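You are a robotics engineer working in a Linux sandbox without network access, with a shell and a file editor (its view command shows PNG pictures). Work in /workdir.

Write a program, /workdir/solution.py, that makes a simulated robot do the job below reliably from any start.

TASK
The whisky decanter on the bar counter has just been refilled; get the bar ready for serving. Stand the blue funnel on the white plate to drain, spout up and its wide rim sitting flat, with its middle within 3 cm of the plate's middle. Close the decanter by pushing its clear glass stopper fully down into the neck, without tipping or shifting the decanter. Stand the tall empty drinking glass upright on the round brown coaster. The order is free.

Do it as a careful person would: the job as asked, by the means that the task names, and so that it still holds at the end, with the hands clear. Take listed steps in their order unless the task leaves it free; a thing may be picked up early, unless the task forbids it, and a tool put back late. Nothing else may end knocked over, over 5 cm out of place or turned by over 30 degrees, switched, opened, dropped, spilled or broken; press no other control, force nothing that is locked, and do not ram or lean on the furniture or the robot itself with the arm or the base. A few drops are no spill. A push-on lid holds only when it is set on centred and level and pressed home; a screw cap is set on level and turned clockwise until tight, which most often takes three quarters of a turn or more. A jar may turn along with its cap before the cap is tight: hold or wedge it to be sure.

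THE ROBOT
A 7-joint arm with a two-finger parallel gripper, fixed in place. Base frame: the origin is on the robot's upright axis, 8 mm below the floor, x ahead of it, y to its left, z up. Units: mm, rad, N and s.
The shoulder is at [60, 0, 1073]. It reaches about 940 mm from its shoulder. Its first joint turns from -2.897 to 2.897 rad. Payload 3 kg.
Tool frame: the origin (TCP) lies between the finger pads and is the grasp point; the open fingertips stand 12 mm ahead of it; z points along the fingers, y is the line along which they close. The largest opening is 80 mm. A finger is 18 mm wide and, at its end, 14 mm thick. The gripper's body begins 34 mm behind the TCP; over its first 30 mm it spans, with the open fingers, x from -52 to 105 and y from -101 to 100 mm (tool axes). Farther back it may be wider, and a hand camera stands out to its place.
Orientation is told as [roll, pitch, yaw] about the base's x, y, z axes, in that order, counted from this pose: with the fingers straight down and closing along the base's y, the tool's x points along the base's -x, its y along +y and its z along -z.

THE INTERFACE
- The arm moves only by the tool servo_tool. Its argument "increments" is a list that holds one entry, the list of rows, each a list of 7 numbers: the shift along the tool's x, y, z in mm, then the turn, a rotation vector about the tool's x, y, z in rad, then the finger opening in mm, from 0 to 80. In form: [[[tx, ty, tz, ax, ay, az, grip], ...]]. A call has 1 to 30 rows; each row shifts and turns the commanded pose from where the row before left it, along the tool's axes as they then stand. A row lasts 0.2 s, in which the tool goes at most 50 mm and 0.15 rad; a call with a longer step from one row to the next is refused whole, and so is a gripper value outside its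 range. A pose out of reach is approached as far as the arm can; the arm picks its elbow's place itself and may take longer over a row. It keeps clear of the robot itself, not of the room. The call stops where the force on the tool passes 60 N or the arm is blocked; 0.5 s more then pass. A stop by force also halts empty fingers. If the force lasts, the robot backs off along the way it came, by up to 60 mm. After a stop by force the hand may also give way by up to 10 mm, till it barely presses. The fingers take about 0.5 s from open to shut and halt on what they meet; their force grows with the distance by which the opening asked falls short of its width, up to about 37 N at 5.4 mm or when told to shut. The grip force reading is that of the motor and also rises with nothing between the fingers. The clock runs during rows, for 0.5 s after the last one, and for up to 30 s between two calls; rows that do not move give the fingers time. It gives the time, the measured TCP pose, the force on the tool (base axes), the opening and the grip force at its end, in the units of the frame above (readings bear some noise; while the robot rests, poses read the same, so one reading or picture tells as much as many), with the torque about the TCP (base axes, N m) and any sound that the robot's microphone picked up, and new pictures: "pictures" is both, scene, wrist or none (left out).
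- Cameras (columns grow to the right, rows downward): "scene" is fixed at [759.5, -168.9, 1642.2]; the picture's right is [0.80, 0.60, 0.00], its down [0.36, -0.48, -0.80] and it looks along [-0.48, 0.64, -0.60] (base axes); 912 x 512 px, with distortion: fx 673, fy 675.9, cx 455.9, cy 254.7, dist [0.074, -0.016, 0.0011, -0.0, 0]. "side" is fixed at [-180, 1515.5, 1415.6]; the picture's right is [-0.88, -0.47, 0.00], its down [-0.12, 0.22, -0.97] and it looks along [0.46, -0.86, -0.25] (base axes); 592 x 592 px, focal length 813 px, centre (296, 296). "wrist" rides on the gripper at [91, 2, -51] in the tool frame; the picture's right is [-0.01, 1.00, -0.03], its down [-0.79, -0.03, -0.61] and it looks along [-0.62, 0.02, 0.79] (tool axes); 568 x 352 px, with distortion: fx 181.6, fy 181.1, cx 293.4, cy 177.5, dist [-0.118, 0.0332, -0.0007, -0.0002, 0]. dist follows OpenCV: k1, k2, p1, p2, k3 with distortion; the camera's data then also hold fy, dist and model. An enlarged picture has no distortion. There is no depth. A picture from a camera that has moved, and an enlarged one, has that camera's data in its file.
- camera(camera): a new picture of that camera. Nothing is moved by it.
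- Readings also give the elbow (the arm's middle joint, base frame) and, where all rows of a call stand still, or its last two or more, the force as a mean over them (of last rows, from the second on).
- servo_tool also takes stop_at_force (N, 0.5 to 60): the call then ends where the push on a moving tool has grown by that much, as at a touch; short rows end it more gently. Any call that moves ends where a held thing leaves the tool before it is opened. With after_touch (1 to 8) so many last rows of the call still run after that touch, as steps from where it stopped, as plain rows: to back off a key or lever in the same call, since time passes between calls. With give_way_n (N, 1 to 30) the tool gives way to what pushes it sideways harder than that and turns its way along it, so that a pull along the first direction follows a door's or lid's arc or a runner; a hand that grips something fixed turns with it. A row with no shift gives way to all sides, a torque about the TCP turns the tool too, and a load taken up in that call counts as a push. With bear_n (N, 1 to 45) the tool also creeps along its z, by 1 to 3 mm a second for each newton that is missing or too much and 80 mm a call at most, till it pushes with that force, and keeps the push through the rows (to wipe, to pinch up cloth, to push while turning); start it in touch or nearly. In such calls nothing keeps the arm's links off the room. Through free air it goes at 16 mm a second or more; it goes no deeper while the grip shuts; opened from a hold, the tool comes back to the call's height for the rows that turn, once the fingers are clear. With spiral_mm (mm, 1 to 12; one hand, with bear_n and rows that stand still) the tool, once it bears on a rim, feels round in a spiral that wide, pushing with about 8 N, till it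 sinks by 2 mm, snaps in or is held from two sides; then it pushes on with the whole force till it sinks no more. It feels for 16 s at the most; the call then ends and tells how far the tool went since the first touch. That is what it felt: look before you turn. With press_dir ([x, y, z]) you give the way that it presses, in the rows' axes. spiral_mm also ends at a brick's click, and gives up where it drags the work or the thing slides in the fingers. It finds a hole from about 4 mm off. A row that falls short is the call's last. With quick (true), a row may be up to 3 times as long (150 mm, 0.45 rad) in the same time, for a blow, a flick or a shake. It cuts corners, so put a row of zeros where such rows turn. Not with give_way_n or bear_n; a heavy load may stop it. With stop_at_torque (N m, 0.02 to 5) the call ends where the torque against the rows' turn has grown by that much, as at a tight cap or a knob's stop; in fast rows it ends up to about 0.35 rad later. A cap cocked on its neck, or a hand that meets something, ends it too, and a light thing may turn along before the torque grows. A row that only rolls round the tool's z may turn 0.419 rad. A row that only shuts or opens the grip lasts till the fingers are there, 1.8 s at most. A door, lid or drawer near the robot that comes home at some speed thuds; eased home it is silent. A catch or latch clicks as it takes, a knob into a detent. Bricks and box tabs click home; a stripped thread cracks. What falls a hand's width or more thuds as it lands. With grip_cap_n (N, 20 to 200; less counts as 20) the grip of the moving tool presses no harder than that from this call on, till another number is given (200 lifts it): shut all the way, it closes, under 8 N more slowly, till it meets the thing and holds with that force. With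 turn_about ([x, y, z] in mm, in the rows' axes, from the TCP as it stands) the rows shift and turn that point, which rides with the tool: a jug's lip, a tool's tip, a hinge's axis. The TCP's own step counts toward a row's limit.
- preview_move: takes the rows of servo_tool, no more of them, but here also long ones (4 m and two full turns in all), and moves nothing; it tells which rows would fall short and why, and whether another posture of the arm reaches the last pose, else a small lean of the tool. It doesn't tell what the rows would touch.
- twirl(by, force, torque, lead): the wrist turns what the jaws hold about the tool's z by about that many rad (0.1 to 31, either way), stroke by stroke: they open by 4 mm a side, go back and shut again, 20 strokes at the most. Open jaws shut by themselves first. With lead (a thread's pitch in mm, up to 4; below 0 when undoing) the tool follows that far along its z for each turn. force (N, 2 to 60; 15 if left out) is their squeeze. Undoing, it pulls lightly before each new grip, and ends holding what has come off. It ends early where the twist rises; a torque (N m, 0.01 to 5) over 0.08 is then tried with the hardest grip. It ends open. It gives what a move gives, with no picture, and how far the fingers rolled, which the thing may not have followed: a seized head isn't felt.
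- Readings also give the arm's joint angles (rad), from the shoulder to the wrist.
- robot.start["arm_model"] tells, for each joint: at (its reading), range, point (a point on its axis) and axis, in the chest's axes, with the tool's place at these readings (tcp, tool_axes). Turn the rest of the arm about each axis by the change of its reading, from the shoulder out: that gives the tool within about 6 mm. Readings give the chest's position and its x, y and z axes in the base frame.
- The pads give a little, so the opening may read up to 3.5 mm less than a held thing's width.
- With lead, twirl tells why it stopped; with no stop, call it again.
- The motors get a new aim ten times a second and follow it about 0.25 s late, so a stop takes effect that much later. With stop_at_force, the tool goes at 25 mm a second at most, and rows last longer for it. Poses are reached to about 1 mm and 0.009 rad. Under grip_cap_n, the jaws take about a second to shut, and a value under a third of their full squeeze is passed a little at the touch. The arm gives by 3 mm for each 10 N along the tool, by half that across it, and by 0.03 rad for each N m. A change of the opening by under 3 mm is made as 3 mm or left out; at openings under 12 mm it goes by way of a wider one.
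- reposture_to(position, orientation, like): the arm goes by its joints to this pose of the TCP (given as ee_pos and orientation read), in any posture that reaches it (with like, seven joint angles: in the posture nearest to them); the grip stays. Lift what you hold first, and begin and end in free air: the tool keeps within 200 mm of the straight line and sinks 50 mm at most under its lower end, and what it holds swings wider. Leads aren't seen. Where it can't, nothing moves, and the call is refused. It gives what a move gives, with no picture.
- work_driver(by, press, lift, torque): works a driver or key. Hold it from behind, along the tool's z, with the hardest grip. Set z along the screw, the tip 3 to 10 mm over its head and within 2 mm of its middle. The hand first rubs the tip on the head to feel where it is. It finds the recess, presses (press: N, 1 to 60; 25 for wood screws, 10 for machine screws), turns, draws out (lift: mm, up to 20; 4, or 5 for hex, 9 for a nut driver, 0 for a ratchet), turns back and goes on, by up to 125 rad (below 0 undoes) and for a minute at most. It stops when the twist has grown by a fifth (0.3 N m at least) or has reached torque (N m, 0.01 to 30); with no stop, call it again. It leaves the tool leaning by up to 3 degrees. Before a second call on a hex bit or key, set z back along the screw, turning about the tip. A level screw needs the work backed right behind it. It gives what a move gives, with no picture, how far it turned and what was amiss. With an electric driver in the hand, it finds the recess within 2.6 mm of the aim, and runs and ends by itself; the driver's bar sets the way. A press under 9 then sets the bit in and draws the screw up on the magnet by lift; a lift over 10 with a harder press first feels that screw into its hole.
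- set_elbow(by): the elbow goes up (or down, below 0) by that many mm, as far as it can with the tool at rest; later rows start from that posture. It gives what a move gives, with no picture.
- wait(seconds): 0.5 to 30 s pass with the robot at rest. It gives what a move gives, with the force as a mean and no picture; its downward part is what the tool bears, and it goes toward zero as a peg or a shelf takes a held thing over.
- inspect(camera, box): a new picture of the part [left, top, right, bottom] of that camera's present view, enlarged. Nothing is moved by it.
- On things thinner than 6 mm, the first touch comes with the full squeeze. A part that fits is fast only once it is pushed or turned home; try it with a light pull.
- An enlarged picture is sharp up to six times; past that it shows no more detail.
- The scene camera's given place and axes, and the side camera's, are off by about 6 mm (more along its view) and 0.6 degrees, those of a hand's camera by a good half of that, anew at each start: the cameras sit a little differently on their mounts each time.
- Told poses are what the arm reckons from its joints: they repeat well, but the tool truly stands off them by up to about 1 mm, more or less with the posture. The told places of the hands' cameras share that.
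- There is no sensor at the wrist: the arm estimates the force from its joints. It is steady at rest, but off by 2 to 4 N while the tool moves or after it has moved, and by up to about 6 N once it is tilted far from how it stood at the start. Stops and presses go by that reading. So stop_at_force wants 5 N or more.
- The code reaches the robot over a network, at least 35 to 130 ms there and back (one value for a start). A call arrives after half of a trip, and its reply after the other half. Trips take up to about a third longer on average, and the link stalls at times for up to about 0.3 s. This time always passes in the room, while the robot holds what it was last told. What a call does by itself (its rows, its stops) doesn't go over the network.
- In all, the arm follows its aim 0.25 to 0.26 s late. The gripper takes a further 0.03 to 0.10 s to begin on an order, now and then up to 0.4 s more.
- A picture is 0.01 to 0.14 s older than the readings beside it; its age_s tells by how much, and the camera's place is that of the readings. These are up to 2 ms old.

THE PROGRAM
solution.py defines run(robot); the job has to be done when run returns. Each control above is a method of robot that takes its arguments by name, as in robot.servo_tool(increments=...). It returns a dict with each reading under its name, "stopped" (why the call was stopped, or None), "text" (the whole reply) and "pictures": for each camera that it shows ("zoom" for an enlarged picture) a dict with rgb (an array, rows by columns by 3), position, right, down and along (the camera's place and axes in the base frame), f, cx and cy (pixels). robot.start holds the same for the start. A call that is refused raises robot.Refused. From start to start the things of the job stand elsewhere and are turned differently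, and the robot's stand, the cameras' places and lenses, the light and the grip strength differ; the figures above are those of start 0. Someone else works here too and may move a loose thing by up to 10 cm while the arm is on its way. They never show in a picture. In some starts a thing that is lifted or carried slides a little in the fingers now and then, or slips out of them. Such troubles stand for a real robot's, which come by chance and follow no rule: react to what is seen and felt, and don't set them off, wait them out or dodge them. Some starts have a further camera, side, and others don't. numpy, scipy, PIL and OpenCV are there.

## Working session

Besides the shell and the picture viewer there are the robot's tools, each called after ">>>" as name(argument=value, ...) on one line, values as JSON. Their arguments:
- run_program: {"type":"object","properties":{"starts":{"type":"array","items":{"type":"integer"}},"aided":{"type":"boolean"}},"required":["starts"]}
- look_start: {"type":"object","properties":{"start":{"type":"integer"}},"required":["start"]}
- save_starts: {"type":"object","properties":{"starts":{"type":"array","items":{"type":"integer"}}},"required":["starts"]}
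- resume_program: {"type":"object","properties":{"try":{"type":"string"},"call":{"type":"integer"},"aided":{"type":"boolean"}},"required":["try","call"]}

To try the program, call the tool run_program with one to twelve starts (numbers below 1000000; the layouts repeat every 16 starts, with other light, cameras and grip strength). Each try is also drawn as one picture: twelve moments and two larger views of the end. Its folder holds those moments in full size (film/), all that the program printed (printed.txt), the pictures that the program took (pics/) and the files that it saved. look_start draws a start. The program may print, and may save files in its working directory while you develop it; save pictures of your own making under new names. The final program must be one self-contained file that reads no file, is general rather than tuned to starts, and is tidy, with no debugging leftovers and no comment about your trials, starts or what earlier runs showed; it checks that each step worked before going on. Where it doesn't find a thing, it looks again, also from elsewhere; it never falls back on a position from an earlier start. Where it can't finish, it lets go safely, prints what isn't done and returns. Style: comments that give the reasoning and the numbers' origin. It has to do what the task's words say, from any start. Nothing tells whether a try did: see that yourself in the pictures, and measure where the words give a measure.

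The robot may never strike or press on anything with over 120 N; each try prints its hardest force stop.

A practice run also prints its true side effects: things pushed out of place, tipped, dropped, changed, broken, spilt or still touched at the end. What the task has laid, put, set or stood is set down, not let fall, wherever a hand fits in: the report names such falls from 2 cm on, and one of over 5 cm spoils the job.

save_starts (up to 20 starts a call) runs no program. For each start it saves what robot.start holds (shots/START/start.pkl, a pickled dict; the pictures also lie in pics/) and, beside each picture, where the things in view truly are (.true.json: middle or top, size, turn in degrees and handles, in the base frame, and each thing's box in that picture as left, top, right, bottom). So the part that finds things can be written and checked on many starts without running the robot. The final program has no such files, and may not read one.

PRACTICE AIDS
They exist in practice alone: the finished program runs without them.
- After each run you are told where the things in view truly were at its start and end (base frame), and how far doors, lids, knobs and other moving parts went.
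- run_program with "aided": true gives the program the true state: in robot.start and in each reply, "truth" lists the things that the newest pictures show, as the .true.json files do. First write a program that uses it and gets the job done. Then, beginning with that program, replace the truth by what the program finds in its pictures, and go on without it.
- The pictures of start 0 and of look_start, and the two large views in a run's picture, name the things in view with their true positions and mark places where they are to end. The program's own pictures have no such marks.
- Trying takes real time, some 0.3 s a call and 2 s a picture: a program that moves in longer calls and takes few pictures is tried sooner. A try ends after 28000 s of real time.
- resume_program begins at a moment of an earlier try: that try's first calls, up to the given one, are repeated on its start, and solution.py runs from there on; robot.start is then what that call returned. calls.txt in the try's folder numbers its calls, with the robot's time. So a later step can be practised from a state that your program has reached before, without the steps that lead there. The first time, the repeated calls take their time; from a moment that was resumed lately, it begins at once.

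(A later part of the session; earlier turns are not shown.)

```bash
cd /workdir && cat src/30_counter.py src/40_things.py
```

```text
# ---------------------------------------------------------------- the counter

# The furniture's measures, triangulated from the cameras.  The top juts out
# over BAY_WIDTH from its left corner and runs on to the right STEP further back.
# The wall steps back too, at the right end of the cabinet that hangs over the bay.
BAY_WIDTH, STEP, WALL, FAR_WALL = 670.0, 132.0, 530.0, 595.0
CABINET_WIDTH, CABINET_FRONT, CABINET_UNDERSIDE = 640.0, 198.0, 435.0
USUAL_HEIGHT = 915.0       # a kitchen top; only the first guess for measuring it

# Stretches of the top's outline: from, to, and the direction into the top.
COUNTER_EDGES = [((0, 0), (BAY_WIDTH, 0), (0, 1)), ((0, 0), (0, WALL), (1, 0)),
                 ((BAY_WIDTH, 0), (BAY_WIDTH, STEP), (-1, 0)),
                 ((BAY_WIDTH, STEP), (BAY_WIDTH + 500, STEP), (0, 1))]


class Counter:
    """The counter's frame: x, y, z of the top's front left corner, and its turn."""

    def __init__(self, state):
        self.state = np.array(state, float)

    @property
    def height(self):
        return self.state[2]

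    def to_base(self, uvw):
        return self.state[:3] + np.asarray(uvw, float) @ about(2, self.state[3]).T

    def to_local(self, points):
        return (points - self.state[:3]) @ about(2, self.state[3])


def mesh(us, vs, w=0.0):
    """A grid of points, indexed [u, v]."""
    u, v = np.meshgrid(us, vs, indexing="ij")
    return np.stack([u, v, np.full(u.shape, w)], -1).astype(float)


def find_counter(views):
    """Lay the pictures onto the top's plane and try the outline at every turn
    and shift: the top is lighter than whatever lies beyond its edges.
    Gives the counter and the share of its outline that was seen."""
    cell, n = 8.0, 180
    line = cell * np.arange(-n, n + 1)
    plane = mesh(line + SHOULDER[0], line, USUAL_HEIGHT)
    slope, seen = np.zeros(plane.shape[:2] + (2,), np.float32), 0
    for view in views:
        pixels = view.project(plane)
        valid = ndimage.binary_erosion(view.sees(pixels), iterations=4)
        if valid.any():
            grey = ndimage.median_filter(sample(view.grey, pixels), 5)
            light = ramp(ndimage.maximum_filter(grey, 7) - np.percentile(grey[valid], 90), -0.7, -0.35)
            g = np.stack(np.gradient(ndimage.gaussian_filter(grey, 1.5)), -1)
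            slope += g * (valid * light / (np.linalg.norm(g, axis=-1) + 0.04))[..., None]
            seen = seen + valid
    slope /= np.sqrt(np.maximum(seen, 1))[..., None]

    # The work is within reach, so the shoulder stands before the bay.
    us, vs = n + np.arange(-125, 30), n + np.arange(15, 90)
    best = (-np.inf, None)
    for yaw in np.radians(np.arange(-180, 180, 1.5)):
        axes = about(2, yaw)[:2, :2]
        index = (plane[..., :2] - SHOULDER[:2]) @ axes.T / cell + n
        turned = sample(slope, index[..., ::-1]) @ axes
        sums = np.cumsum(turned[..., 0], 1), np.cumsum(turned[..., 1], 0)
        score, length = 0, 0
        for start, end, inward in COUNTER_EDGES:
            table = sums[abs(inward[1])]
            a, b = (np.round(np.array(p) / cell).astype(int) for p in (start, end))
            score = score + sum(inward) * (table[np.ix_(us + b[0], vs + b[1])]
                                           - table[np.ix_(us + a[0], vs + a[1])])
            length += abs(b - a).sum()
        i, j = np.unravel_index(score.argmax(), score.shape)
        if score[i, j] / length > best[0]:
            corner = SHOULDER[:2] + axes @ [line[us[i]], line[vs[j]]]
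            best = (score[i, j] / length, Counter([*corner, USUAL_HEIGHT, yaw]))
    return best[1], best[0]


def backdrop(view, counter):
    """What the bare furniture would look like.  Sets view.tint, the picture's
    log colour less that of top or wall, and view.backed, 1 where one of those
    two light, plain surfaces lies behind the pixel."""
    shrink = 4
    small = view.log[shrink // 2::shrink, shrink // 2::shrink]
    pixels = np.indices(small.shape[:2])[::-1].transpose(1, 2, 0) * shrink + shrink // 2
    eye = counter.to_local(view.place)
    rays = view.rays(pixels) @ about(2, counter.state[3])

    def meet(axis, value):
        along = (value - eye[axis]) / (rays[..., axis] + 1e-12)
        return np.moveaxis(eye + np.where(along > 0, along, np.nan)[..., None] * rays, -1, 0)

    u, v, _ = meet(2, 0)
    top = ((u > 6) & (u < 1400) & (v > np.where(u < BAY_WIDTH - 6, 6, STEP + 6))
           & (v < np.where(u < CABINET_WIDTH, WALL, FAR_WALL)))
    u, _, w = meet(1, WALL)
    wall = (u > 6) & (u < CABINET_WIDTH) & (w > 0) & (w < CABINET_UNDERSIDE)
    u, _, w = meet(1, FAR_WALL)
    far_wall = (u > CABINET_WIDTH) & (u < 1400) & (w > 0) & (w < CABINET_UNDERSIDE)
    u, v, _ = meet(2, CABINET_UNDERSIDE)
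    hidden = (u > -20) & (u < CABINET_WIDTH + 20) & (v > CABINET_FRONT - 20) & (eye[2] > CABINET_UNDERSIDE)

    plain = np.zeros_like(small) + (np.median(small[top], 0) if top.any() else 0)
    backed = np.zeros(top.shape, np.float32)
    for surface in (far_wall & ~hidden, top & ~hidden, wall & ~hidden):
        if surface.sum() > 30:
            # Smooth ever more finely, leaving out what stands out from the last round.
            guess = np.median(small[surface], 0)
            for width, tolerance in ((20, 0.35), (10, 0.2), (7, 0.13), (7, 0.1)):
                weight = (surface * np.exp(-(contrast(small - guess) / tolerance) ** 2)
                          + 1e-4 * surface + 1e-12).astype(np.float32)
                guess = (cv2.GaussianBlur(small * weight[..., None], (0, 0), width)
                         / cv2.GaussianBlur(weight, (0, 0), width)[..., None])
            plain[surface], backed[surface] = guess[surface], 1

    def full(image):
        return cv2.resize(image.astype(np.float32), tuple(view.size))

    view.tint, view.backed = view.log - full(plain), full(backed)
    view.open = view.open * (full(hidden) == 0)


def contrast(tint):
    """How much a colour stands out.  Shade changes brightness but hardly hue."""
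    grey = tint.mean(-1, keepdims=True)
    return np.hypot(grey[..., 0], 2 * np.linalg.norm(tint - grey, axis=-1))


# ---------------------------------------------------------------- the things

# Profiles as (radius, height) from foot to top, read off enlarged pictures and
# split into convex parts.  The outline fit corrects each thing's size.
PROFILES = {
    "funnel": [[(57.3, 0), (57.3, 6), (55, 7), (8.5, 72)], [(8.5, 72), (5.8, 125)]],
    "coaster": [[(47.8, 0), (47.8, 7)]],
    "plate": [[(60, 0), (99.8, 19)]],
    "glass": [[(28.5, 0), (32, 145)]],
    "decanter": [[(40, 0), (45, 10), (45, 122), (18, 160)], [(18, 160), (16.5, 196)],
                 [(16.5, 196), (22, 204.5), (20, 207)]],
    "stopper": [[(8.8, 0), (11.2, 22)], [(18, 22), (19.3, 23.5), (12, 31)],
                [(12, 31), (23.6, 44), (24, 59.5), (12.5, 72.5), (6.5, 76)]],
}
BALL_HEIGHT, BALL_RADIUS, PLUG_LENGTH = 52.0, 23.0, 22.0     # the stopper's
FACETS = 10                                                  # round the stopper
# A toppled stopper rests on ball and collar, or on a slope of its ball's upper
# half.  By its profile, its axis then leans so far and its ball lies so much lower.
TOPPLED_LEANS, TOPPLED_DROP = (1.36, 2.29), 27.0
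TAB = 20.0                                                   # beyond the funnel's rim
RIM_RADIUS = 31.0                                            # mid-wall of the glass

# What each thing is to end on, and how high its foot then is over the top.
SEATS = {"glass": ("coaster", 7.0), "funnel": ("plate", 5.0), "stopper": ("decanter", 185.0)}


def ring(radius, height, count=24, start=0.0):
    return radius * level(start + 2 * np.pi * np.arange(count) / count) + height * UP


class Thing:
    """One thing of the job.  Its state is x, y, its foot's height over the top,
    its turn (to a corner of the stopper, to the funnel's tab) and its relative size.
    Two more entries, a level rotation vector, lay a toppled stopper over about the
    middle of its ball; its foot then counts as lying plumb under that."""

    def __init__(self, name, counter, place, lift=0.0):
        self.name, self.counter = name, counter
        self.state = np.array([place[0], place[1], lift, 0.0, 1.0, 0.0, 0.0])
        self.doubt = np.array([8, 8, 0, 0.3 * (name == "stopper"), 0.03, *[0.15 * (lift < 0)] * 2])

    @property
    def foot(self):
        return self.state[:3] + self.counter.height * UP

    @property
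    def height(self):
        return PROFILES[self.name][-1][-1][1] * self.state[4]

    @property
    def radius(self):
        return max(r for part in PROFILES[self.name] for r, _ in part) * self.state[4]

    @property
    def lean(self):
        """How far it leans, and toward where."""
        return np.hypot(*self.state[5:]), np.arctan2(-self.state[5], self.state[6])

    @property
    def axes(self):
        return turn([*self.state[5:], 0]) @ about(2, self.state[3])

    def to_base(self, local):
        return self.foot + self.state[4] * (BALL_HEIGHT * UP + (local - BALL_HEIGHT * UP) @ self.axes.T)

    def parts(self):
        """The corners of each convex part, in the thing's own frame."""
        sides = FACETS if self.name == "stopper" else 48
        return [np.vstack([ring(r, h, sides) for r, h in part]) for part in PROFILES[self.name]]

    def distance(self, points):
        """Signed distance from the thing, read from a chart of its cross-section."""
        section = np.zeros((600, 300), np.uint8)
        for part in PROFILES[self.name]:
            corners = np.array([(0, part[0][1]), *part, (0, part[-1][1])]) * self.state[4]
            cv2.fillPoly(section, [(corners + (0, 200)).round().astype(np.int32)], 1)
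        chart = ndimage.distance_transform_edt(1 - section) - ndimage.distance_transform_edt(section)
        x, y, z = np.moveaxis((points - self.to_base([0, 0, 0])) @ self.axes, -1, 0)
        return chart[(z + 200).clip(0, 599).astype(int), np.hypot(x, y).clip(0, 299).astype(int)]

    def outline(self, view):
        """Points (own frame) on the lines that show well in this view, and the
        outward normals of those lines in the picture."""
        parts = {"glass": [ring(RIM_RADIUS, 145, 48)], "plate": [ring(99.8, 19, 48)],
                 "decanter": self.parts()[-1:]}.get(self.name, self.parts())
        hulls = []
        for corners in parts:
            pixels = view.project(self.to_base(corners)).astype(np.float32)
            order = cv2.convexHull(pixels, returnPoints=False)[:, 0]
            hulls.append((corners[order], pixels[order]))
        points, normals = [], []
        for corners, pixels in hulls:
            sides = np.roll(pixels, -1, 0) - pixels
            run = np.r_[0, np.cumsum(np.linalg.norm(sides, axis=1))]
            at = np.interp((np.arange(64) + 0.5) / 64 * run[-1], run, np.arange(len(run)))
            i, share = np.minimum(at.astype(int), len(sides) - 1), (at % 1)[:, None]
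            free = [all(cv2.pointPolygonTest(other, p.tolist(), True) < -2
                        for _, other in hulls if other is not pixels)
                    for p in pixels[i] + share * sides[i]]
            points.append((corners[i] + share * (np.roll(corners, -1, 0) - corners)[i])[free])
            normals.append((unit(sides[i])[:, ::-1] * (1, -1))[free])
        return np.vstack(points), np.vstack(normals)


# ---------------------------------------------------------------- finding them

def prepare(view, counter, point):
    """Adds the maps, each from 0 to 1, by which things near point are known."""
    backdrop(view, counter)
    red, green, blue = np.moveaxis(view.tint, -1, 0)
    view.blue = ramp(blue - red, 0.4, 0.8) * ramp(blue - green, 0.15, 0.35)
    view.brown = ramp(-green, 0.35, 0.7) * ramp(red - green, -0.05, 0.12)
    view.solid = ramp(contrast(view.tint), 0.25, 0.6)
    # Clear glass shows only as thin dark lines, where it mirrors the dim room.
    width = max(int(10 * view.scale(point)), 4) | 1
    dip = cv2.morphologyEx(view.grey, cv2.MORPH_BLACKHAT, disc(min(width, 41)))
    view.lines = cv2.GaussianBlur(ramp(dip, 0.04, 0.25), (0, 0), min(1.3 * view.scale(point), 9))
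    return view


def disc(width):
    return cv2.getStructuringElement(cv2.MORPH_ELLIPSE, (width, width))


def likeness(name, view, feet):
    """How much this view looks as if the thing stood at each of the feet."""
    def at(image, offsets):
        return sample(image, view.project(feet[:, None] + offsets))

    def mean(image, *offsets):
        return np.mean([at(image, each).mean(1) for each in offsets], 0)

    def axis(*heights):
        return np.outer(heights, UP)

    sight = unit(feet + BALL_HEIGHT * UP - view.place)
    side = unit(np.cross(sight, UP))[:, None]

    def flanks(radius, *heights):
        return np.concatenate([axis(*heights) + radius * side, axis(*heights) - radius * side], 1)

    def round_ball(radius):
        x, y, _ = ring(radius, 0, 20).T[..., None]
        return BALL_HEIGHT * UP + x * side + y * np.cross(side, sight[:, None])

    if name == "funnel":
        return (mean(view.blue, ring(48, 6, 12), axis(60, 80, 95, 110))
                - mean(view.blue, ring(70, 0, 12), flanks(24, 110, 125)))
    if name == "coaster":
        return mean(view.brown, ring(41, 7, 12), ring(20, 7, 5)) - mean(view.brown, ring(59, 3, 12))
    if name == "plate":
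        inner, rim, outer = (at(view.grey, ring(r, 18, 20)) for r in (78, 92, 106))
        return (ramp(abs(rim - outer), 0.02, 0.15) - ramp(abs(rim - inner), 0.05, 0.25)).mean(1)
    if name == "glass":
        rim = at(view.lines, ring(RIM_RADIUS, 145, 20)) - at(view.lines, ring(RIM_RADIUS - 9, 145, 20))
        return (ramp(rim, 0, 0.4).mean(1) - 0.5 * mean(view.lines, ring(RIM_RADIUS + 9, 145, 10))
                - 0.5 * mean(view.solid, axis(40, 70, 100)))
    if name == "decanter":
        whisky = mean(view.brown, ring(22, 22, 8)) - mean(view.brown, flanks(54, 10, 25))
        neck = mean(view.lines, ring(20.5, 205, 12), flanks(15.5, 168, 180, 192))
        return 0.4 * whisky + neck - 0.5 * mean(view.lines, flanks(27, 185, 195, 205))
    edge = ramp(at(view.lines, round_ball(BALL_RADIUS - 1)), 0, 0.5).mean(1)
    return (edge - 1.5 * mean(view.lines, round_ball(BALL_RADIUS + 9))
            - 0.5 * mean(view.solid, round_ball(10)[:, ::4]))


def search(name, views, counter, near=None, span=130.0, lift=0.0, others=()):
    """The best place for the thing that none of the others takes up, on the whole
    bay or within span of near, and its score.  The worst third of the views is
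    left out: there it may be hidden by, or seen against, another thing."""
    if near is None:
        low, high = (0, 0), (BAY_WIDTH + 250, FAR_WALL - 20)
    else:
        low, high = counter.to_local(near)[:2] - span, counter.to_local(near)[:2] + span
    telling = {"glass": 145, "decanter": 200, "stopper": BALL_HEIGHT}.get(name, 10) * UP

    def scores(feet):
        table = np.array([np.where(view.sees(view.project(feet + telling)),
                                   likeness(name, view, feet), -9) for view in views])
        count = np.maximum(np.ceil((table > -9).sum(0) * 2 / 3), np.ceil(len(views) / 3))
        ranked = np.maximum(-np.sort(-table, 0), 0)
        return (ranked * (np.arange(len(views))[:, None] < count)).sum(0) / count

    step = 5.0 if name in ("glass", "decanter", "stopper") else 8.0
    feet = counter.to_base(mesh(*map(np.arange, low, high, (step, step)), lift)).reshape(-1, 3)
    for other in others:
        if other.height > 30 and other.state[2] < 30:
            feet = feet[np.linalg.norm((feet - other.foot)[:, :2], axis=1) > other.radius + 10]
    fine = mesh(*[np.linspace(-0.4, 0.4, 5) * step] * 2).reshape(-1, 3)
    feet = (feet[np.argsort(-scores(feet))[:20], None] + fine).reshape(-1, 3)
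    score = scores(feet)
    return Thing(name, counter, feet[score.argmax()], lift), score.max()


def tab_direction(funnel, views):
    """The direction in which blue shows just outside the funnel's rim."""
    count = 72
    blue = [sample(view.blue, view.project(funnel.foot + ring(funnel.radius + TAB / 2, 3, count)))
            for view in views]
    # The cone hides a different part of that ring in each view; the tab is blue in all.
    agreed = np.median(blue, 0) + 0.3 * np.mean(blue, 0) + np.percentile(blue, 25, 0)
    return 2 * np.pi * ndimage.gaussian_filter1d(agreed, 1.5, mode="wrap").argmax() / count


# ---------------------------------------------------------------- measuring them

def counter_outline(counter, view):
    """Like Thing.outline, for the front and left edges of the top."""
    points, normals = [], []
    for start, end, inward in COUNTER_EDGES[:2]:
        line = np.linspace((*start, 0), (*end, 0), 40)
        pixels = view.project(counter.to_base(line))
        normal = unit(np.gradient(pixels, axis=0))[:, ::-1] * (1, -1)
        inside = view.project(counter.to_base(line + (*inward, 0))) - pixels
        points.append(line[1:-1])
        normals.append((-normal * np.sign((normal * inside).sum(1, keepdims=True)))[1:-1])
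    return np.vstack(points), np.vstack(normals)


def trace(model, view, reach):
    """Follows the model's outline in the view, up to reach mm to either side.
    Gives the outline's points, their normals, the pixels where the picture has
    them, and how clear each of these is (0 to 1)."""
    name = getattr(model, "name", "counter")
    points, normals = counter_outline(model, view) if name == "counter" else model.outline(view)
    places = model.to_base(points)
    pixels, scale = view.project(places), min(view.scale(places.mean(0)), 12)
    step = 0.5
    span = max(reach * scale, 1.5)
    offsets = step * np.arange(-int(span / step) - 8, int(span / step) + 9)
    across = pixels[:, None] + offsets[:, None] * normals[:, None]
    along = normals[:, None, ::-1] * (1, -1)
    rgb = np.mean([sample(view.rgb, across + k * along) for k in (-1.5, -0.5, 0.5, 1.5)], 0) + 8.0
    rgb = rgb**2                # undo the gamma, or blurred dark things look too small
    light = rgb.mean(2).max(1, keepdims=True)
    profile = (rgb[..., 0] - rgb[..., 2] if name == "funnel" else rgb.mean(2)) / light
    if name == "glass":         # a dark line as wide as the 2 mm wall
        blur = max(1.0 * scale, 1.0) / step
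        response = 3 * blur**2 * ndimage.gaussian_filter1d(profile, blur, order=2)
    else:                       # a step to lighter, or less blue, outside
        response = 4 / step * ndimage.gaussian_filter1d(profile, 0.8 / step, order=1)
        response = {"counter": -response, "plate": 2 * abs(response)}.get(name, response)
    peak = (response > np.roll(response, 1, 1)) & (response >= np.roll(response, -1, 1))
    appeal = np.sqrt(response.clip(0)) * peak * (abs(offsets) <= span) * (1 - 0.4 * (offsets / span) ** 2)
    best = appeal.argmax(1).clip(1, len(offsets) - 2)
    before, top, after = (response[np.arange(len(best)), best + k] for k in (-1, 0, 1))
    shift = offsets[best] + step * (0.5 * (before - after) / (before - 2 * top + after - 1e-9)).clip(-1, 1)
    clear = ramp(top, 0.07, 0.4) * (appeal.max(1) > 0) * view.sees(across).all(1)
    return points, normals, pixels + shift[:, None] * normals, clear


def adjust(models, views, unknowns, reaches):
    """Fits the models' outlines to the views.  Each unknown is (array, doubt):
    the array is changed in place, and doubt tells how far off each of its
    entries may be at the outset (0: not at all).  Gives, for each model, the
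    share of its outline that the pictures bear out."""
    free = [(array, i, doubt[i]) for array, doubt in unknowns for i in np.flatnonzero(doubt)]
    moved = np.zeros(len(free))                 # so far, in units of doubt
    for reach in reaches:
        traces = [(model, view, *trace(model, view, reach)) for model in models for view in views]
        traces = [t for t in traces if np.count_nonzero(t[-1]) >= 8]
        if not traces:
            return [0.0] * len(models)
        scales = [min(view.scale(model.to_base(points).mean(0)), 12) for model, view, points, *_ in traces]

        def misses():
            return np.concatenate([((view.project(model.to_base(points)) - found) * normals).sum(1) / scale
                                   for (model, view, points, normals, found, _), scale in zip(traces, scales)])

        miss, slopes = misses(), []
        for array, i, doubt in free:
            array[i] += 0.01 * doubt
            slopes.append((misses() - miss) / 0.01)
            array[i] -= 0.01 * doubt
        slopes = np.array(slopes).T
        # Half a pixel plus the profiles' own error; neighbours along a line err alike.
        noise = np.concatenate([np.full(len(t[2]), 0.4 + 0.5 / scale) for t, scale in zip(traces, scales)])
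        clear = np.concatenate([t[-1] for t in traces])
        change = np.zeros(len(free))
        for tolerance in np.geomspace(reach, reach / 5, 8):
            weight = 0.25 * clear / noise**2 / (1 + ((miss + slopes @ change) / np.maximum(tolerance, noise)) ** 2) ** 2
            change = -np.linalg.solve(slopes.T @ (weight[:, None] * slopes) + np.eye(len(free)),
                                      slopes.T @ (weight * miss) + moved)
        for (array, i, doubt), amount in zip(free, change):
            array[i] += amount * doubt
        moved += change
    owner = np.concatenate([np.full(len(t[2]), models.index(t[0])) for t in traces])
    borne = (clear > 0) & (abs(miss + slopes @ change) < 1.5 * noise)
    return [borne[owner == k].mean() if k in owner else 0.0 for k in range(len(models))]


def edge_match(thing, view, shifts):
    """For each shift of the thing and each point of its outline: how strong an edge
    the picture has there, light or dark, and how well it runs along (both 0 to 1),
    whether the point is in sight, and its height on the thing."""
    points, normals = thing.outline(view)
    places = thing.to_base(points)
    blur = np.clip(0.35 * view.scale(places.mean(0)), 0.7, 3)
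    slope = blur * np.dstack(np.gradient(cv2.GaussianBlur(view.grey, (0, 0), blur))[::-1])
    pixels = view.project(places + shifts[:, None])
    slopes, seen = sample(slope.astype(np.float32), pixels), view.sees(pixels)
    strength = np.linalg.norm(slopes, axis=-1)
    return seen * strength / (strength + 0.015), (unit(slopes) * normals).sum(-1) ** 8, seen, points[:, 2]


def best_shift(thing, view, shifts):
    """The shift that matches best, however the stopper's facets are turned, and the
    share of the outline that it matches.  A mere scrap of outline doesn't count in full."""
    scores = []
    for _ in range(5 if thing.name == "stopper" else 1):
        strength, along, seen, _ = edge_match(thing, view, shifts)
        scores.append((strength * along).mean(1) / np.maximum(seen.mean(1), 0.4))
        thing.state[3] += (thing.name == "stopper") * 2 * np.pi / FACETS / 5
    return shifts[np.max(scores, 0).argmax()], np.max(scores)


def lay_over(stopper, views):
    """Lays a toppled stopper so that its plug and collar match the pictures."""
    shifts = mesh((-4, -2, 0, 2, 4), (-4, -2, 0, 2, 4)).reshape(-1, 3)

    def match(lean):
        stopper.state[5:], total = lean, 0
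        for view in views:
            strength, along, _, heights = edge_match(stopper, view, shifts)
            total += (strength * (along - 0.27))[:, heights < 33].sum(1)    # 0.27 is the mean by chance
        return total.max()

    stopper.state[5:] = max(np.vstack([ring(lean, 0, 36) for lean in TOPPLED_LEANS])[:, :2], key=match)


# Mounting errors as the robot's description gives them: shift, then turn.
CAMERA_DOUBT = {"wrist": (3, 3, 5, 0.007, 0.007, 0.007), "scene": (6, 6, 12, 0.011, 0.011, 0.011),
                "side": (6, 6, 12, 0.011, 0.011, 0.011)}
```

```bash
cd /workdir && cat src/45_clutter.py src/50_plan.py src/60_robot.py
```

```text
# ---------------------------------------------------------------- all else on the top

CELL = 8.0
MAP_US, MAP_VS = np.arange(-120, 1000, CELL), np.arange(-120, FAR_WALL, CELL)
MAP_WS = np.arange(0, CABINET_UNDERSIDE, CELL)
SHADOW = 22.0       # how far the contact shadows of things and walls spread


def votes(view, counter, things):
    """Two maps: where this view shows an unknown thing, and where bare furniture.
    It has no say where it shows a known thing, or a shadow that is to be expected."""
    say, lit = view.open * view.backed, np.ones_like(view.open)
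    for thing in things:
        for corners in thing.parts():
            view.blank(say, thing.to_base(corners))
        view.blank(say, thing.to_base(ring(thing.radius + SHADOW, -thing.state[2])))
    for u in range(0, 1400, 40):
        v = WALL if u < CABINET_WIDTH else FAR_WALL
        view.blank(lit, counter.to_base([(u + du, v - dv, w) for du in (-8, 48)
                                         for dv, w in ((SHADOW, 0), (0, SHADOW))]))
    strength = contrast(cv2.GaussianBlur(view.tint, (0, 0), 0.8))
    busy = ramp(strength - 0.35 * (1 - lit), 0.06, 0.13) * (say > 0.5)
    # Closing gaps of a bottle neck's width fills in clear and pale parts.
    width = int(26 * view.scale(counter.to_base([350, 300, 100]))) | 1
    busy = cv2.morphologyEx(busy, cv2.MORPH_CLOSE, disc(min(width, 61)))
    return np.dstack([busy * say, (1 - busy) * say * (0.3 + 0.7 * lit)]).astype(np.float32)


def clutter_heights(views, counter, things):
    """How high unknown things stand over each cell of the top.  A spot is taken
    if hardly any view shows bare furniture through it."""
    cells = mesh(MAP_US, MAP_VS)
    u, v = cells[..., 0], cells[..., 1]
    free = ((u > 0) & (v > np.where(u < BAY_WIDTH, 0, STEP))
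            & (v < np.where(u < CABINET_WIDTH, WALL, FAR_WALL) - 15))
    for thing in things:
        free &= np.linalg.norm((cells - counter.to_local(thing.foot))[..., :2], axis=-1) > thing.radius
    spots = counter.to_base(cells[free][:, None] + np.outer(MAP_WS[:42], UP))
    taken, bare = np.moveaxis(sum(sample(votes(view, counter, things), view.project(spots))
                                  for view in views), -1, 0)
    # Things stand on the top, so a bare foot counts heavily against a column;
    # it ends where the evidence, summed from below, peaks.
    evidence = np.clip((taken - 3 * bare - 1) / (taken + bare + 1), -1, 1)
    evidence[:, 1] -= 2 + 5 * np.maximum(bare[:, :2].mean(1) - 0.5, 0)
    evidence[:, 0] = 0
    heights = np.zeros(free.shape)
    heights[free] = MAP_WS[evidence.cumsum(1).argmax(1)]
    heights = ndimage.grey_opening(heights, 2)
    # A clear neck may go unseen, so allow for one over the middle of whatever
    # is as slim and as tall as a bottle's body.
    inward = CELL * ndimage.distance_transform_edt(heights > 90)
    widest = ndimage.maximum_filter(inward, 9)
    neck = (inward > np.maximum(widest - CELL, 2 * CELL)) & (widest < 45)
    return np.where(neck, np.maximum(heights, ndimage.median_filter(heights, 5) + 70), heights)


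# ---------------------------------------------------------------- planning

# The post on the robot's stand, as the side camera shows it: x, y and radius.
POST = (-175.0, 190.0, 50.0)
# The joints' ranges less a margin.  The second is held to where the elbow stays
# off the robot's back, the fourth to just short of a stretched arm (0.47).
JOINT_LOW = np.array([-2.7, -1.0, -2.7, 0.66, -2.7, -0.45, -3.55])
JOINT_HIGH = np.array([2.7, 1.65, 2.7, 2.9, 2.7, 3.0, 1.95])
# Roughly how far the hand's corners move for one unit of each entry of a stance.
STANCE_MM = np.array([1, 600, 1, 200, 200, 200, 120])


def outside(*beyond):
    """Signed distance to a box, from how far a point lies beyond it on each axis."""
    beyond = np.array(beyond)
    return np.sqrt((beyond.clip(0) ** 2).sum(0)) + beyond.max(0).clip(None, 0)


class Space:
    """Distances to the furniture, to the clutter and to the given things."""

    def __init__(self, counter, clutter, things):
        self.counter = counter
        solid = MAP_WS < clutter[..., None]
        self.field = np.full(solid.shape, 300.0)
        if solid.any():
            self.field = CELL * np.where(solid, 0.5 - ndimage.distance_transform_edt(solid),
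                                         ndimage.distance_transform_edt(~solid) - 0.5)
        spots = counter.to_base(mesh(MAP_US, MAP_VS)[:, :, None] + np.outer(MAP_WS, UP))
        for thing in things:
            # The height of a flat thing is well known, so it needs less margin.
            self.field = np.minimum(self.field, thing.distance(spots) + 8 * (thing.height < 30))

    def gaps(self, q, riders):
        """The free space round each ball of the arm at joint angles q."""
        middles, radii = arm_balls(q, riders)
        u, v, w = local = np.moveaxis(self.counter.to_local(middles), -1, 0)
        index = [(x - line[0]) / CELL for x, line in zip(local, (MAP_US, MAP_VS, MAP_WS))]
        things = (ndimage.map_coordinates(self.field, index, order=1, mode="nearest")
                  + np.maximum(MAP_VS[0] - v, w - MAP_WS[-1]).clip(0))
        aside = abs(u - CABINET_WIDTH / 2) - CABINET_WIDTH / 2 - 10
        # The cabinet's two doors begin 35 mm above its underside.  Each may stand
        # 20 degrees ajar, and their handles stand out by 35 mm in the middle.
        doors = CABINET_FRONT + 0.36 * aside.clip(None, 0) - 35 * ramp(-aside, 240, 280)
        # The post's head is out of the cameras' sight; it gets twice the room.
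        post = POST[2] * (1 + ramp(middles[..., 2], 1470, 1520))
        return np.min([things, WALL - v, outside(-u, -v, w) + 15,
                       outside(aside, CABINET_FRONT - v, CABINET_UNDERSIDE - w),
                       outside(aside, doors - v, CABINET_UNDERSIDE + 35 - w),
                       np.linalg.norm(middles[..., :2] - POST[:2], axis=-1) - post], 0) - radii

    def risk(self, stances, riders):
        """A cost and the least gap (far below 0 if the stance can't be taken).  The cost
        grows e-fold for each 10 mm less room, near the joints' limits, and with twist."""
        q = np.nan_to_num(posture(stances))
        # Each link, and all that rides on the hand, counts by its nearest ball.
        gaps = np.minimum.reduceat(self.gaps(q, riders), np.cumsum([0, *map(len, LINK_BALLS)]), axis=-1)
        slack = np.minimum(q - JOINT_LOW, JOINT_HIGH - q)
        cost = ((2 * np.exp(-gaps.clip(0) / 10) - gaps.clip(None, 0) / 2).sum(-1)
                + (0.5 * np.exp(-slack.clip(0) / 0.06) - 100 * slack.clip(None, 0)).sum(-1)
                + 0.2 * (q[..., 2] ** 2 + q[..., 4] ** 2))
        return cost, np.where(slack.min(-1) > -0.05, gaps.min(-1), -999)

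    def route(self, start, goal, riders, carrying=False):
        """Stances, close together, along a roomy way from start to goal.  Three
        via points are bred by the cross-entropy method.  While carrying, the hand
        turns only about the vertical, so the load stays upright, and it keeps low."""
        def through(vias, count):
            ends = np.broadcast_to([start, goal], vias.shape[:-2] + (2, 7))
            knots = np.concatenate([ends[..., :1, :], vias, ends[..., 1:, :]], -2)
            return np.maximum(1 - abs(np.linspace(0, 4, count)[:, None] - np.arange(5)), 0) @ knots

        def price(paths):
            steps = np.linalg.norm(np.diff(paths, axis=-2) * STANCE_MM, axis=-1)
            cost = self.risk(paths, riders)[0][..., 1:]
            height = carrying * (paths[..., 1:, HEIGHT] - floor) / 600
            return (steps * (cost + height + 0.05)).sum(-1) / 100 + 2 * cost.max(-1)

        floor = min(start[HEIGHT], goal[HEIGHT])
        at_ends = self.risk(np.array([start, goal]), riders)[1].min()
        straight = np.linspace(start, goal, 5)[1:-1]
        best = through(straight, 161)
        random = np.random.default_rng(0)
        # First guesses: as it is, drawn back toward the robot, lifted, and both.
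        for attempt, (back, up) in enumerate([(0, 0), (150, 0), (0, 100), (150, 100)] * 2):
            if self.risk(best, riders)[1].min() > min(at_ends - 2, 40 - 4 * attempt):
                break
            vias = raised(straight, up) - back * np.eye(7)[RADIAL]
            spread = np.array([90, 0.15, 60, 0.3, 0.1, 0.25, 0.4]) * ((np.arange(7) < LEAN) | (not carrying))
            elite = vias[None]
            for _ in range(20):
                brood = np.vstack([elite[:4], vias + spread * random.normal(size=(80, 3, 7))])
                brood[..., RADIAL] = brood[..., RADIAL].clip(280)
                brood[..., HEIGHT] = brood[..., HEIGHT].clip(floor)
                elite = brood[np.argsort(price(through(brood, 29)))[:10]]
                vias, spread = elite.mean(0), 0.45 * spread + 0.55 * elite.std(0)
            best = min(best, through(elite[0], 161), through(vias, 161), key=price)
        if self.risk(best, riders)[1].min() < max(min(at_ends - 4, 3), -40):
            raise Trouble("there is no clear way for the arm")
        return best


SLIDE = 12.0        # room that is left for a load that slides down in the fingers


class Grip:
    """How a thing is to sit in a hand with this tilt and roll.  The pads close
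    level and above its centre of mass, so that it hangs upright by itself."""

    def __init__(self, thing, tilt, roll):
        self.thing, self.tilt, self.roll = thing, tilt, roll
        # Set when it is taken: the stance, the thing's turn in the hand, the fingers' gap.
        self.origin = self.spin = self.gap = None
        self.slid = 0.0
        if thing.name == "glass":
            # As deep as leaves 4 mm between the near rim and the palm, which is
            # 37 mm behind the pads' middle.  That middle stays 4 mm short of the axis.
            depth = (33 - (thing.radius - 3) * np.sin(tilt)) / np.cos(tilt)
            pads = np.array([-4, 0, thing.height - min(depth, 20)])
            self.width = 2 * thing.radius
            balls = [(*p, 4) for p in ring(26, 4, 8)] + [(0, 0, h, 34) for h in (36, 75, 115)]
        elif thing.name == "funnel":
            pads = (thing.height - 29) * UP
            self.width = 14.0
            # Its tab stands out by 20 mm, on whichever side.
            balls = [(*p, 5) for p in (*ring(73, 5, 14), *ring(40, 5, 4))] + [(0, 0, 36, 34)]
        else:
            # Standing, it is taken so deep that the palm backs it up if it slides in the push.
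            pads = (BALL_HEIGHT * thing.state[4] if thing.lean[0] else thing.height - 30) * UP
            self.width = 2 * BALL_RADIUS
            balls = [(0, 0, BALL_HEIGHT, 25), (0, 0, 24, 19), (0, 0, 10, 11), (0, 0, 10 - SLIDE, 10)]
        # So far above the grasp the fingertips clear the thing's top by 20 mm.
        self.hover = thing.height - pads[2] + 32
        axes = hand_axes(0, tilt, roll)
        self.foot = (0, 0, 3) - pads @ axes         # the pads' middle is 3 mm ahead of the TCP
        self.balls = np.array([(*(self.foot + ball[:3] @ axes), ball[3]) for ball in np.array(balls)])

    def slide(self, by):
        """Notes that the thing has slid down in the fingers."""
        shift = -by * UP @ hand_axes(0, self.tilt, self.roll)
        self.slid += by
        self.foot += shift
        self.balls[:, :3] += shift

    def stance(self, foot, heading):
        """The stance that has the thing's foot there."""
        return stance_at(foot - hand_axes(heading, self.tilt, self.roll) @ self.foot,
                         heading, self.tilt, self.roll)

    def best_heading(self, foot, space, swings=np.linspace(-1.6, 1.6, 41)):
        """Cost, least gap and heading of the roomiest way to come down on that spot."""
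        stances = self.stance(foot, bearing(foot) + swings)
        cost, gap = space.risk(np.linspace(stances, raised(stances, self.hover), 3), finger_balls(80))
        cost = cost.max(0) + 0.04 * swings**2
        best = cost.argmin()
        return cost[best], gap[:, best].min(), bearing(foot) + swings[best]

    def for_taking(self):
        """The grip as it is at the thing.  A toppled one is taken with the hand
        laid over along with it, so that both come upright together."""
        return Grip(self.thing, self.tilt - self.thing.lean[0], self.roll)

    def best_taking(self, space):
        """Like best_heading, at the thing."""
        lean, toward = self.thing.lean
        if not lean:
            return self.best_heading(self.thing.foot, space)
        swings = toward - bearing(self.thing.foot) + 2 * np.pi * np.arange(-1, 2)
        return self.for_taking().best_heading(self.thing.foot, space, swings)


# For each thing: the hand's rolls, its tilts, the tilt that
# suits best and the cost of leaving that.  The glass stands under the cabinet, so
# the hand must lean; the stopper is pressed straight down, so it should not.
HOLDS = {"glass": ((-np.pi,), np.arange(0.5, 1.26, 0.05), 0.8, 0.5),
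         "funnel": ((-np.pi, 0), np.arange(0, 1.01, 0.1), 0.5, 0.3),
         "stopper": ((0,), np.arange(-0.2, 0.56, 0.05), 0.0, 4.0),
         "toppled": ((0, -np.pi), np.arange(0.55, 1.7, 0.05), 0.8, 0.3)}


def choose_grip(thing, target, space):
    """The grip that leaves most room both where the thing is and at the target."""
    rolls, tilts, liked, weight = HOLDS["toppled" if thing.lean[0] else thing.name]

    def cost(grip):
        return (grip.best_taking(space)[0] + grip.best_heading(target, space)[0]
                + weight * (grip.tilt - liked) ** 2 + 0.1 * rolls.index(grip.roll))

    return min((Grip(thing, tilt, roll) for roll in rolls for tilt in tilts), key=cost)


# ---------------------------------------------------------------- driving the robot

class Arm:
    """Moves the arm, and keeps track of its readings and of what it holds."""

    def __init__(self, robot):
        self.robot, self.reading = robot, robot.start
        self.opening = 80.0         # as last asked for
        self.swing = 0.0            # likewise; a pose alone doesn't tell it from roll
        self.grip = None
        self.sounds = ""

    @property
    def tcp(self):
        return np.array(self.reading["ee_pos"], float)

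    @property
    def axes(self):
        return axes_of(self.reading["orientation"])

    @property
    def joints(self):
        return np.array(self.reading["joint angles"], float)

    @property
    def gap(self):
        return self.reading["finger_gap"]

    @property
    def force(self):
        return np.array(self.reading["force"], float)

    @property
    def stance(self):
        heading = bearing(self.tcp) + self.swing
        lean, back, spin = Rotation.from_matrix(
            about(2, -heading) @ self.axes @ FINGERS_DOWN).as_euler("XYZ")
        # Of the rolls that lie whole turns apart, the last joint tells the true one.
        roll = 2 * np.pi * np.round((self.joints[6] + self.swing + spin) / (2 * np.pi)) - spin
        return stance_at(self.tcp, heading, -back, roll) + lean * np.eye(7)[LEAN]

    @property
    def riders(self):
        return finger_balls(self.gap) + (list(self.grip.balls) if self.grip else [])

    def steer(self, stances, **options):
        """One call with a row for each stance.  Gives why it stopped, if it did."""
        tcp, axes, rows = self.tcp, self.axes, []
        for next_tcp, next_axes in zip(*pose_of(np.array(stances))):
            rows.append([*(next_tcp - tcp) @ axes, *Rotation.from_matrix(axes.T @ next_axes).as_rotvec()])
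            tcp, axes = next_tcp, next_axes
        self.swing = stances[-1][SWING]
        return self._servo(rows, **options)

    def stand(self, rows, **options):
        return self._servo([[0] * 6] * rows, **options)

    def nudge(self, shift):
        """A step along the tool's axes, and time for it to take effect."""
        return self._servo([[*shift, 0, 0, 0]] + [[0] * 6] * 4)

    def _servo(self, rows, **options):
        try:
            self.reading = self.robot.servo_tool(
                increments=[[[*map(float, row), self.opening] for row in rows]], **options)
        except self.robot.Refused as refusal:
            raise Trouble(f"a move was refused: {refusal}") from refusal
        self.sounds += str(self.reading.get("heard") or "")
        self._check_hold()
        return self.reading["stopped"]

    def _check_hold(self):
        """Moves the load along with the hand, and notices if it slides or is gone."""
        grip = self.grip
        if not grip:
            return
        load = grip.thing
        # The funnel's spout thins by 1 mm in 12; up to 0.7 mm is the pads settling.
        if load.name == "funnel" and 0.7 < grip.gap - self.gap < 4:
            grip.slide(12 * (grip.gap - self.gap))
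            grip.gap = self.gap
        load.state[:3] += self.tcp + self.axes @ grip.foot - load.foot
        if (self.gap < 0.6 * grip.width or self.reading["gripper_force"] < 2
                or "left the tool" in str(self.reading["stopped"])):
            self.grip, load.state[2] = None, 0
            raise Trouble(f"the {load.name} slipped out of the fingers")

    def repose(self, stance):
        """Goes there by the joints, into the planned posture.  False if refused."""
        tcp, axes = pose_of(stance)
        try:
            self.reading = self.robot.reposture_to(
                position=tcp.tolist(), like=np.nan_to_num(posture(stance)).tolist(),
                orientation=Rotation.from_matrix(axes @ FINGERS_DOWN).as_euler("xyz").tolist())
        except self.robot.Refused:
            return False
        self.swing = stance[SWING]
        self._check_hold()
        if self.reading["stopped"]:
            raise Trouble(f"the arm was stopped: {self.reading['stopped']}")
        return True

    def glide(self, path, step, **options):
        """Follows the path in rows of at most step mm, easing in and out.  If a load
        slides on the way, the rest of the path is raised by as much."""
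        slid = self.grip.slid if self.grip else 0
        run = np.r_[0, np.linalg.norm(np.diff(path, axis=0) * STANCE_MM, axis=1).cumsum()]
        for start, end in zip(*(np.linspace(0, run[-1], int(run[-1] / (12 * step)) + 2)[k:] for k in (0, 1))):
            count = int(1.6 * (end - start) / step) + 2
            at = start + (end - start) * np.sin(np.linspace(0, np.pi / 2, count + 1)[1:]) ** 2
            stances = np.transpose([np.interp(at, run, column) for column in np.transpose(path)])
            if self.grip:
                stances = raised(stances, self.grip.slid - slid)
            stopped = self.steer(stances, **options)
            if stopped or np.linalg.norm(self.tcp - pose_of(stances[-1])[0]) > 8:
                raise Trouble(f"the arm fell short: {stopped}")
            # Rows let the elbow drift off the posture whose clearance was checked.
            if abs(self.joints - posture(stances[-1])).max() > 0.25:
                self.repose(stances[-1])

    def go(self, goal, space):
        """Takes a planned way to the goal: gently with a load, else by the joints."""
        path = space.route(self.stance, goal, self.riders, carrying=bool(self.grip))
        if self.grip:
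            return self.glide(path, 14)
        postures, gaps = posture(path), space.risk(path, self.riders)[1]
        here = 0
        while here < len(path) - 1:
            # The longest stride that, made by the joints, keeps as clear as the path.
            for there in range(len(path) - 1, here, -5):
                stride = np.linspace(self.joints, postures[there], 40)
                if space.gaps(stride, self.riders).min() > min(gaps[here:there + 1].min() - 3, 35):
                    break
            if not self.repose(path[there]):
                self.glide(path[here:there + 1], 16)
            here = there

    def move(self, goal, step=12, **options):
        """A short, straight move."""
        self.glide([self.stance, goal], step, **options)

    def feel_down(self, distance):
        """Sinks until it touches; False if it doesn't within the distance.  The stop
        comes 0.25 s late, so rows of 1.5 mm add about 6 N to the 6 N asked.  The force
        reading can wander by as much, so a touch counts only if a second go ends there too."""
        floor, touched_at = self.tcp[2] - distance, np.inf
        for _ in range(12):
            depths = np.arange(1.5, min(self.tcp[2] - floor + 9, 46), 1.5)
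            if self.steer(raised(self.stance, -depths[:, None]), stop_at_force=6):
                if self.tcp[2] > touched_at - 1.5:
                    return True
                touched_at = self.tcp[2]
            if self.tcp[2] < floor:
                break
        return False

    def set_jaws(self, opening, **options):
        self.opening, self.grip = float(opening), None
        self.stand(3, **options)


class Eyes:
    """Takes pictures, enlarged onto what matters."""

    def __init__(self, robot, arm):
        self.robot, self.arm = robot, arm
        pictures = robot.start["pictures"]
        self.errors = {camera: np.zeros(6) for camera in pictures}
        self.first = {camera: View(camera, picture, robot.start, self.errors[camera])
                      for camera, picture in pictures.items()}
        self.first_pose = arm.tcp, arm.axes
        self.fixed = [camera for camera in pictures if camera != "wrist"]

    def look(self, camera, points=None, subject=None):
        """A picture that just holds these points, or else the whole view.  The
        load in the hand counts as being in the way, unless it is the subject."""
        box = None if points is None else self._box(camera, np.asarray(points))
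        if box is None:
            picture = self.robot.camera(camera=camera)["pictures"][camera]
        else:
            picture = self.robot.inspect(camera=camera, box=box)["pictures"]["zoom"]
        view = View(camera, picture, self.arm.reading, self.errors[camera])
        if self.arm.grip and self.arm.grip.thing is not subject:
            load = self.arm.grip.thing
            parts = load.parts()
            if load.name == "glass":        # its wall can be seen through, not its base or rim
                parts = [np.vstack([ring(31, 0), ring(31, 16)]),
                         *(ring(RIM_RADIUS, 145, 48)[:, None] + ring(4, 0, 6))]
            for corners in parts:
                view.blank(view.open, load.to_base(corners))
        return view

    def _box(self, camera, points):
        view = self.first[camera]
        if camera == "wrist":
            # It rides with the tool, so its first picture still tells what lies where.
            tcp, axes = self.first_pose
            points = tcp + (points - self.arm.tcp) @ self.arm.axes @ axes.T
        pixels = np.clip(view.project(points), 0, view.size)
        low, high = pixels.min(0), pixels.max(0)
        if (high - low).min() < 12:
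            return None
        return [*map(float, low), *map(float, high)]
```

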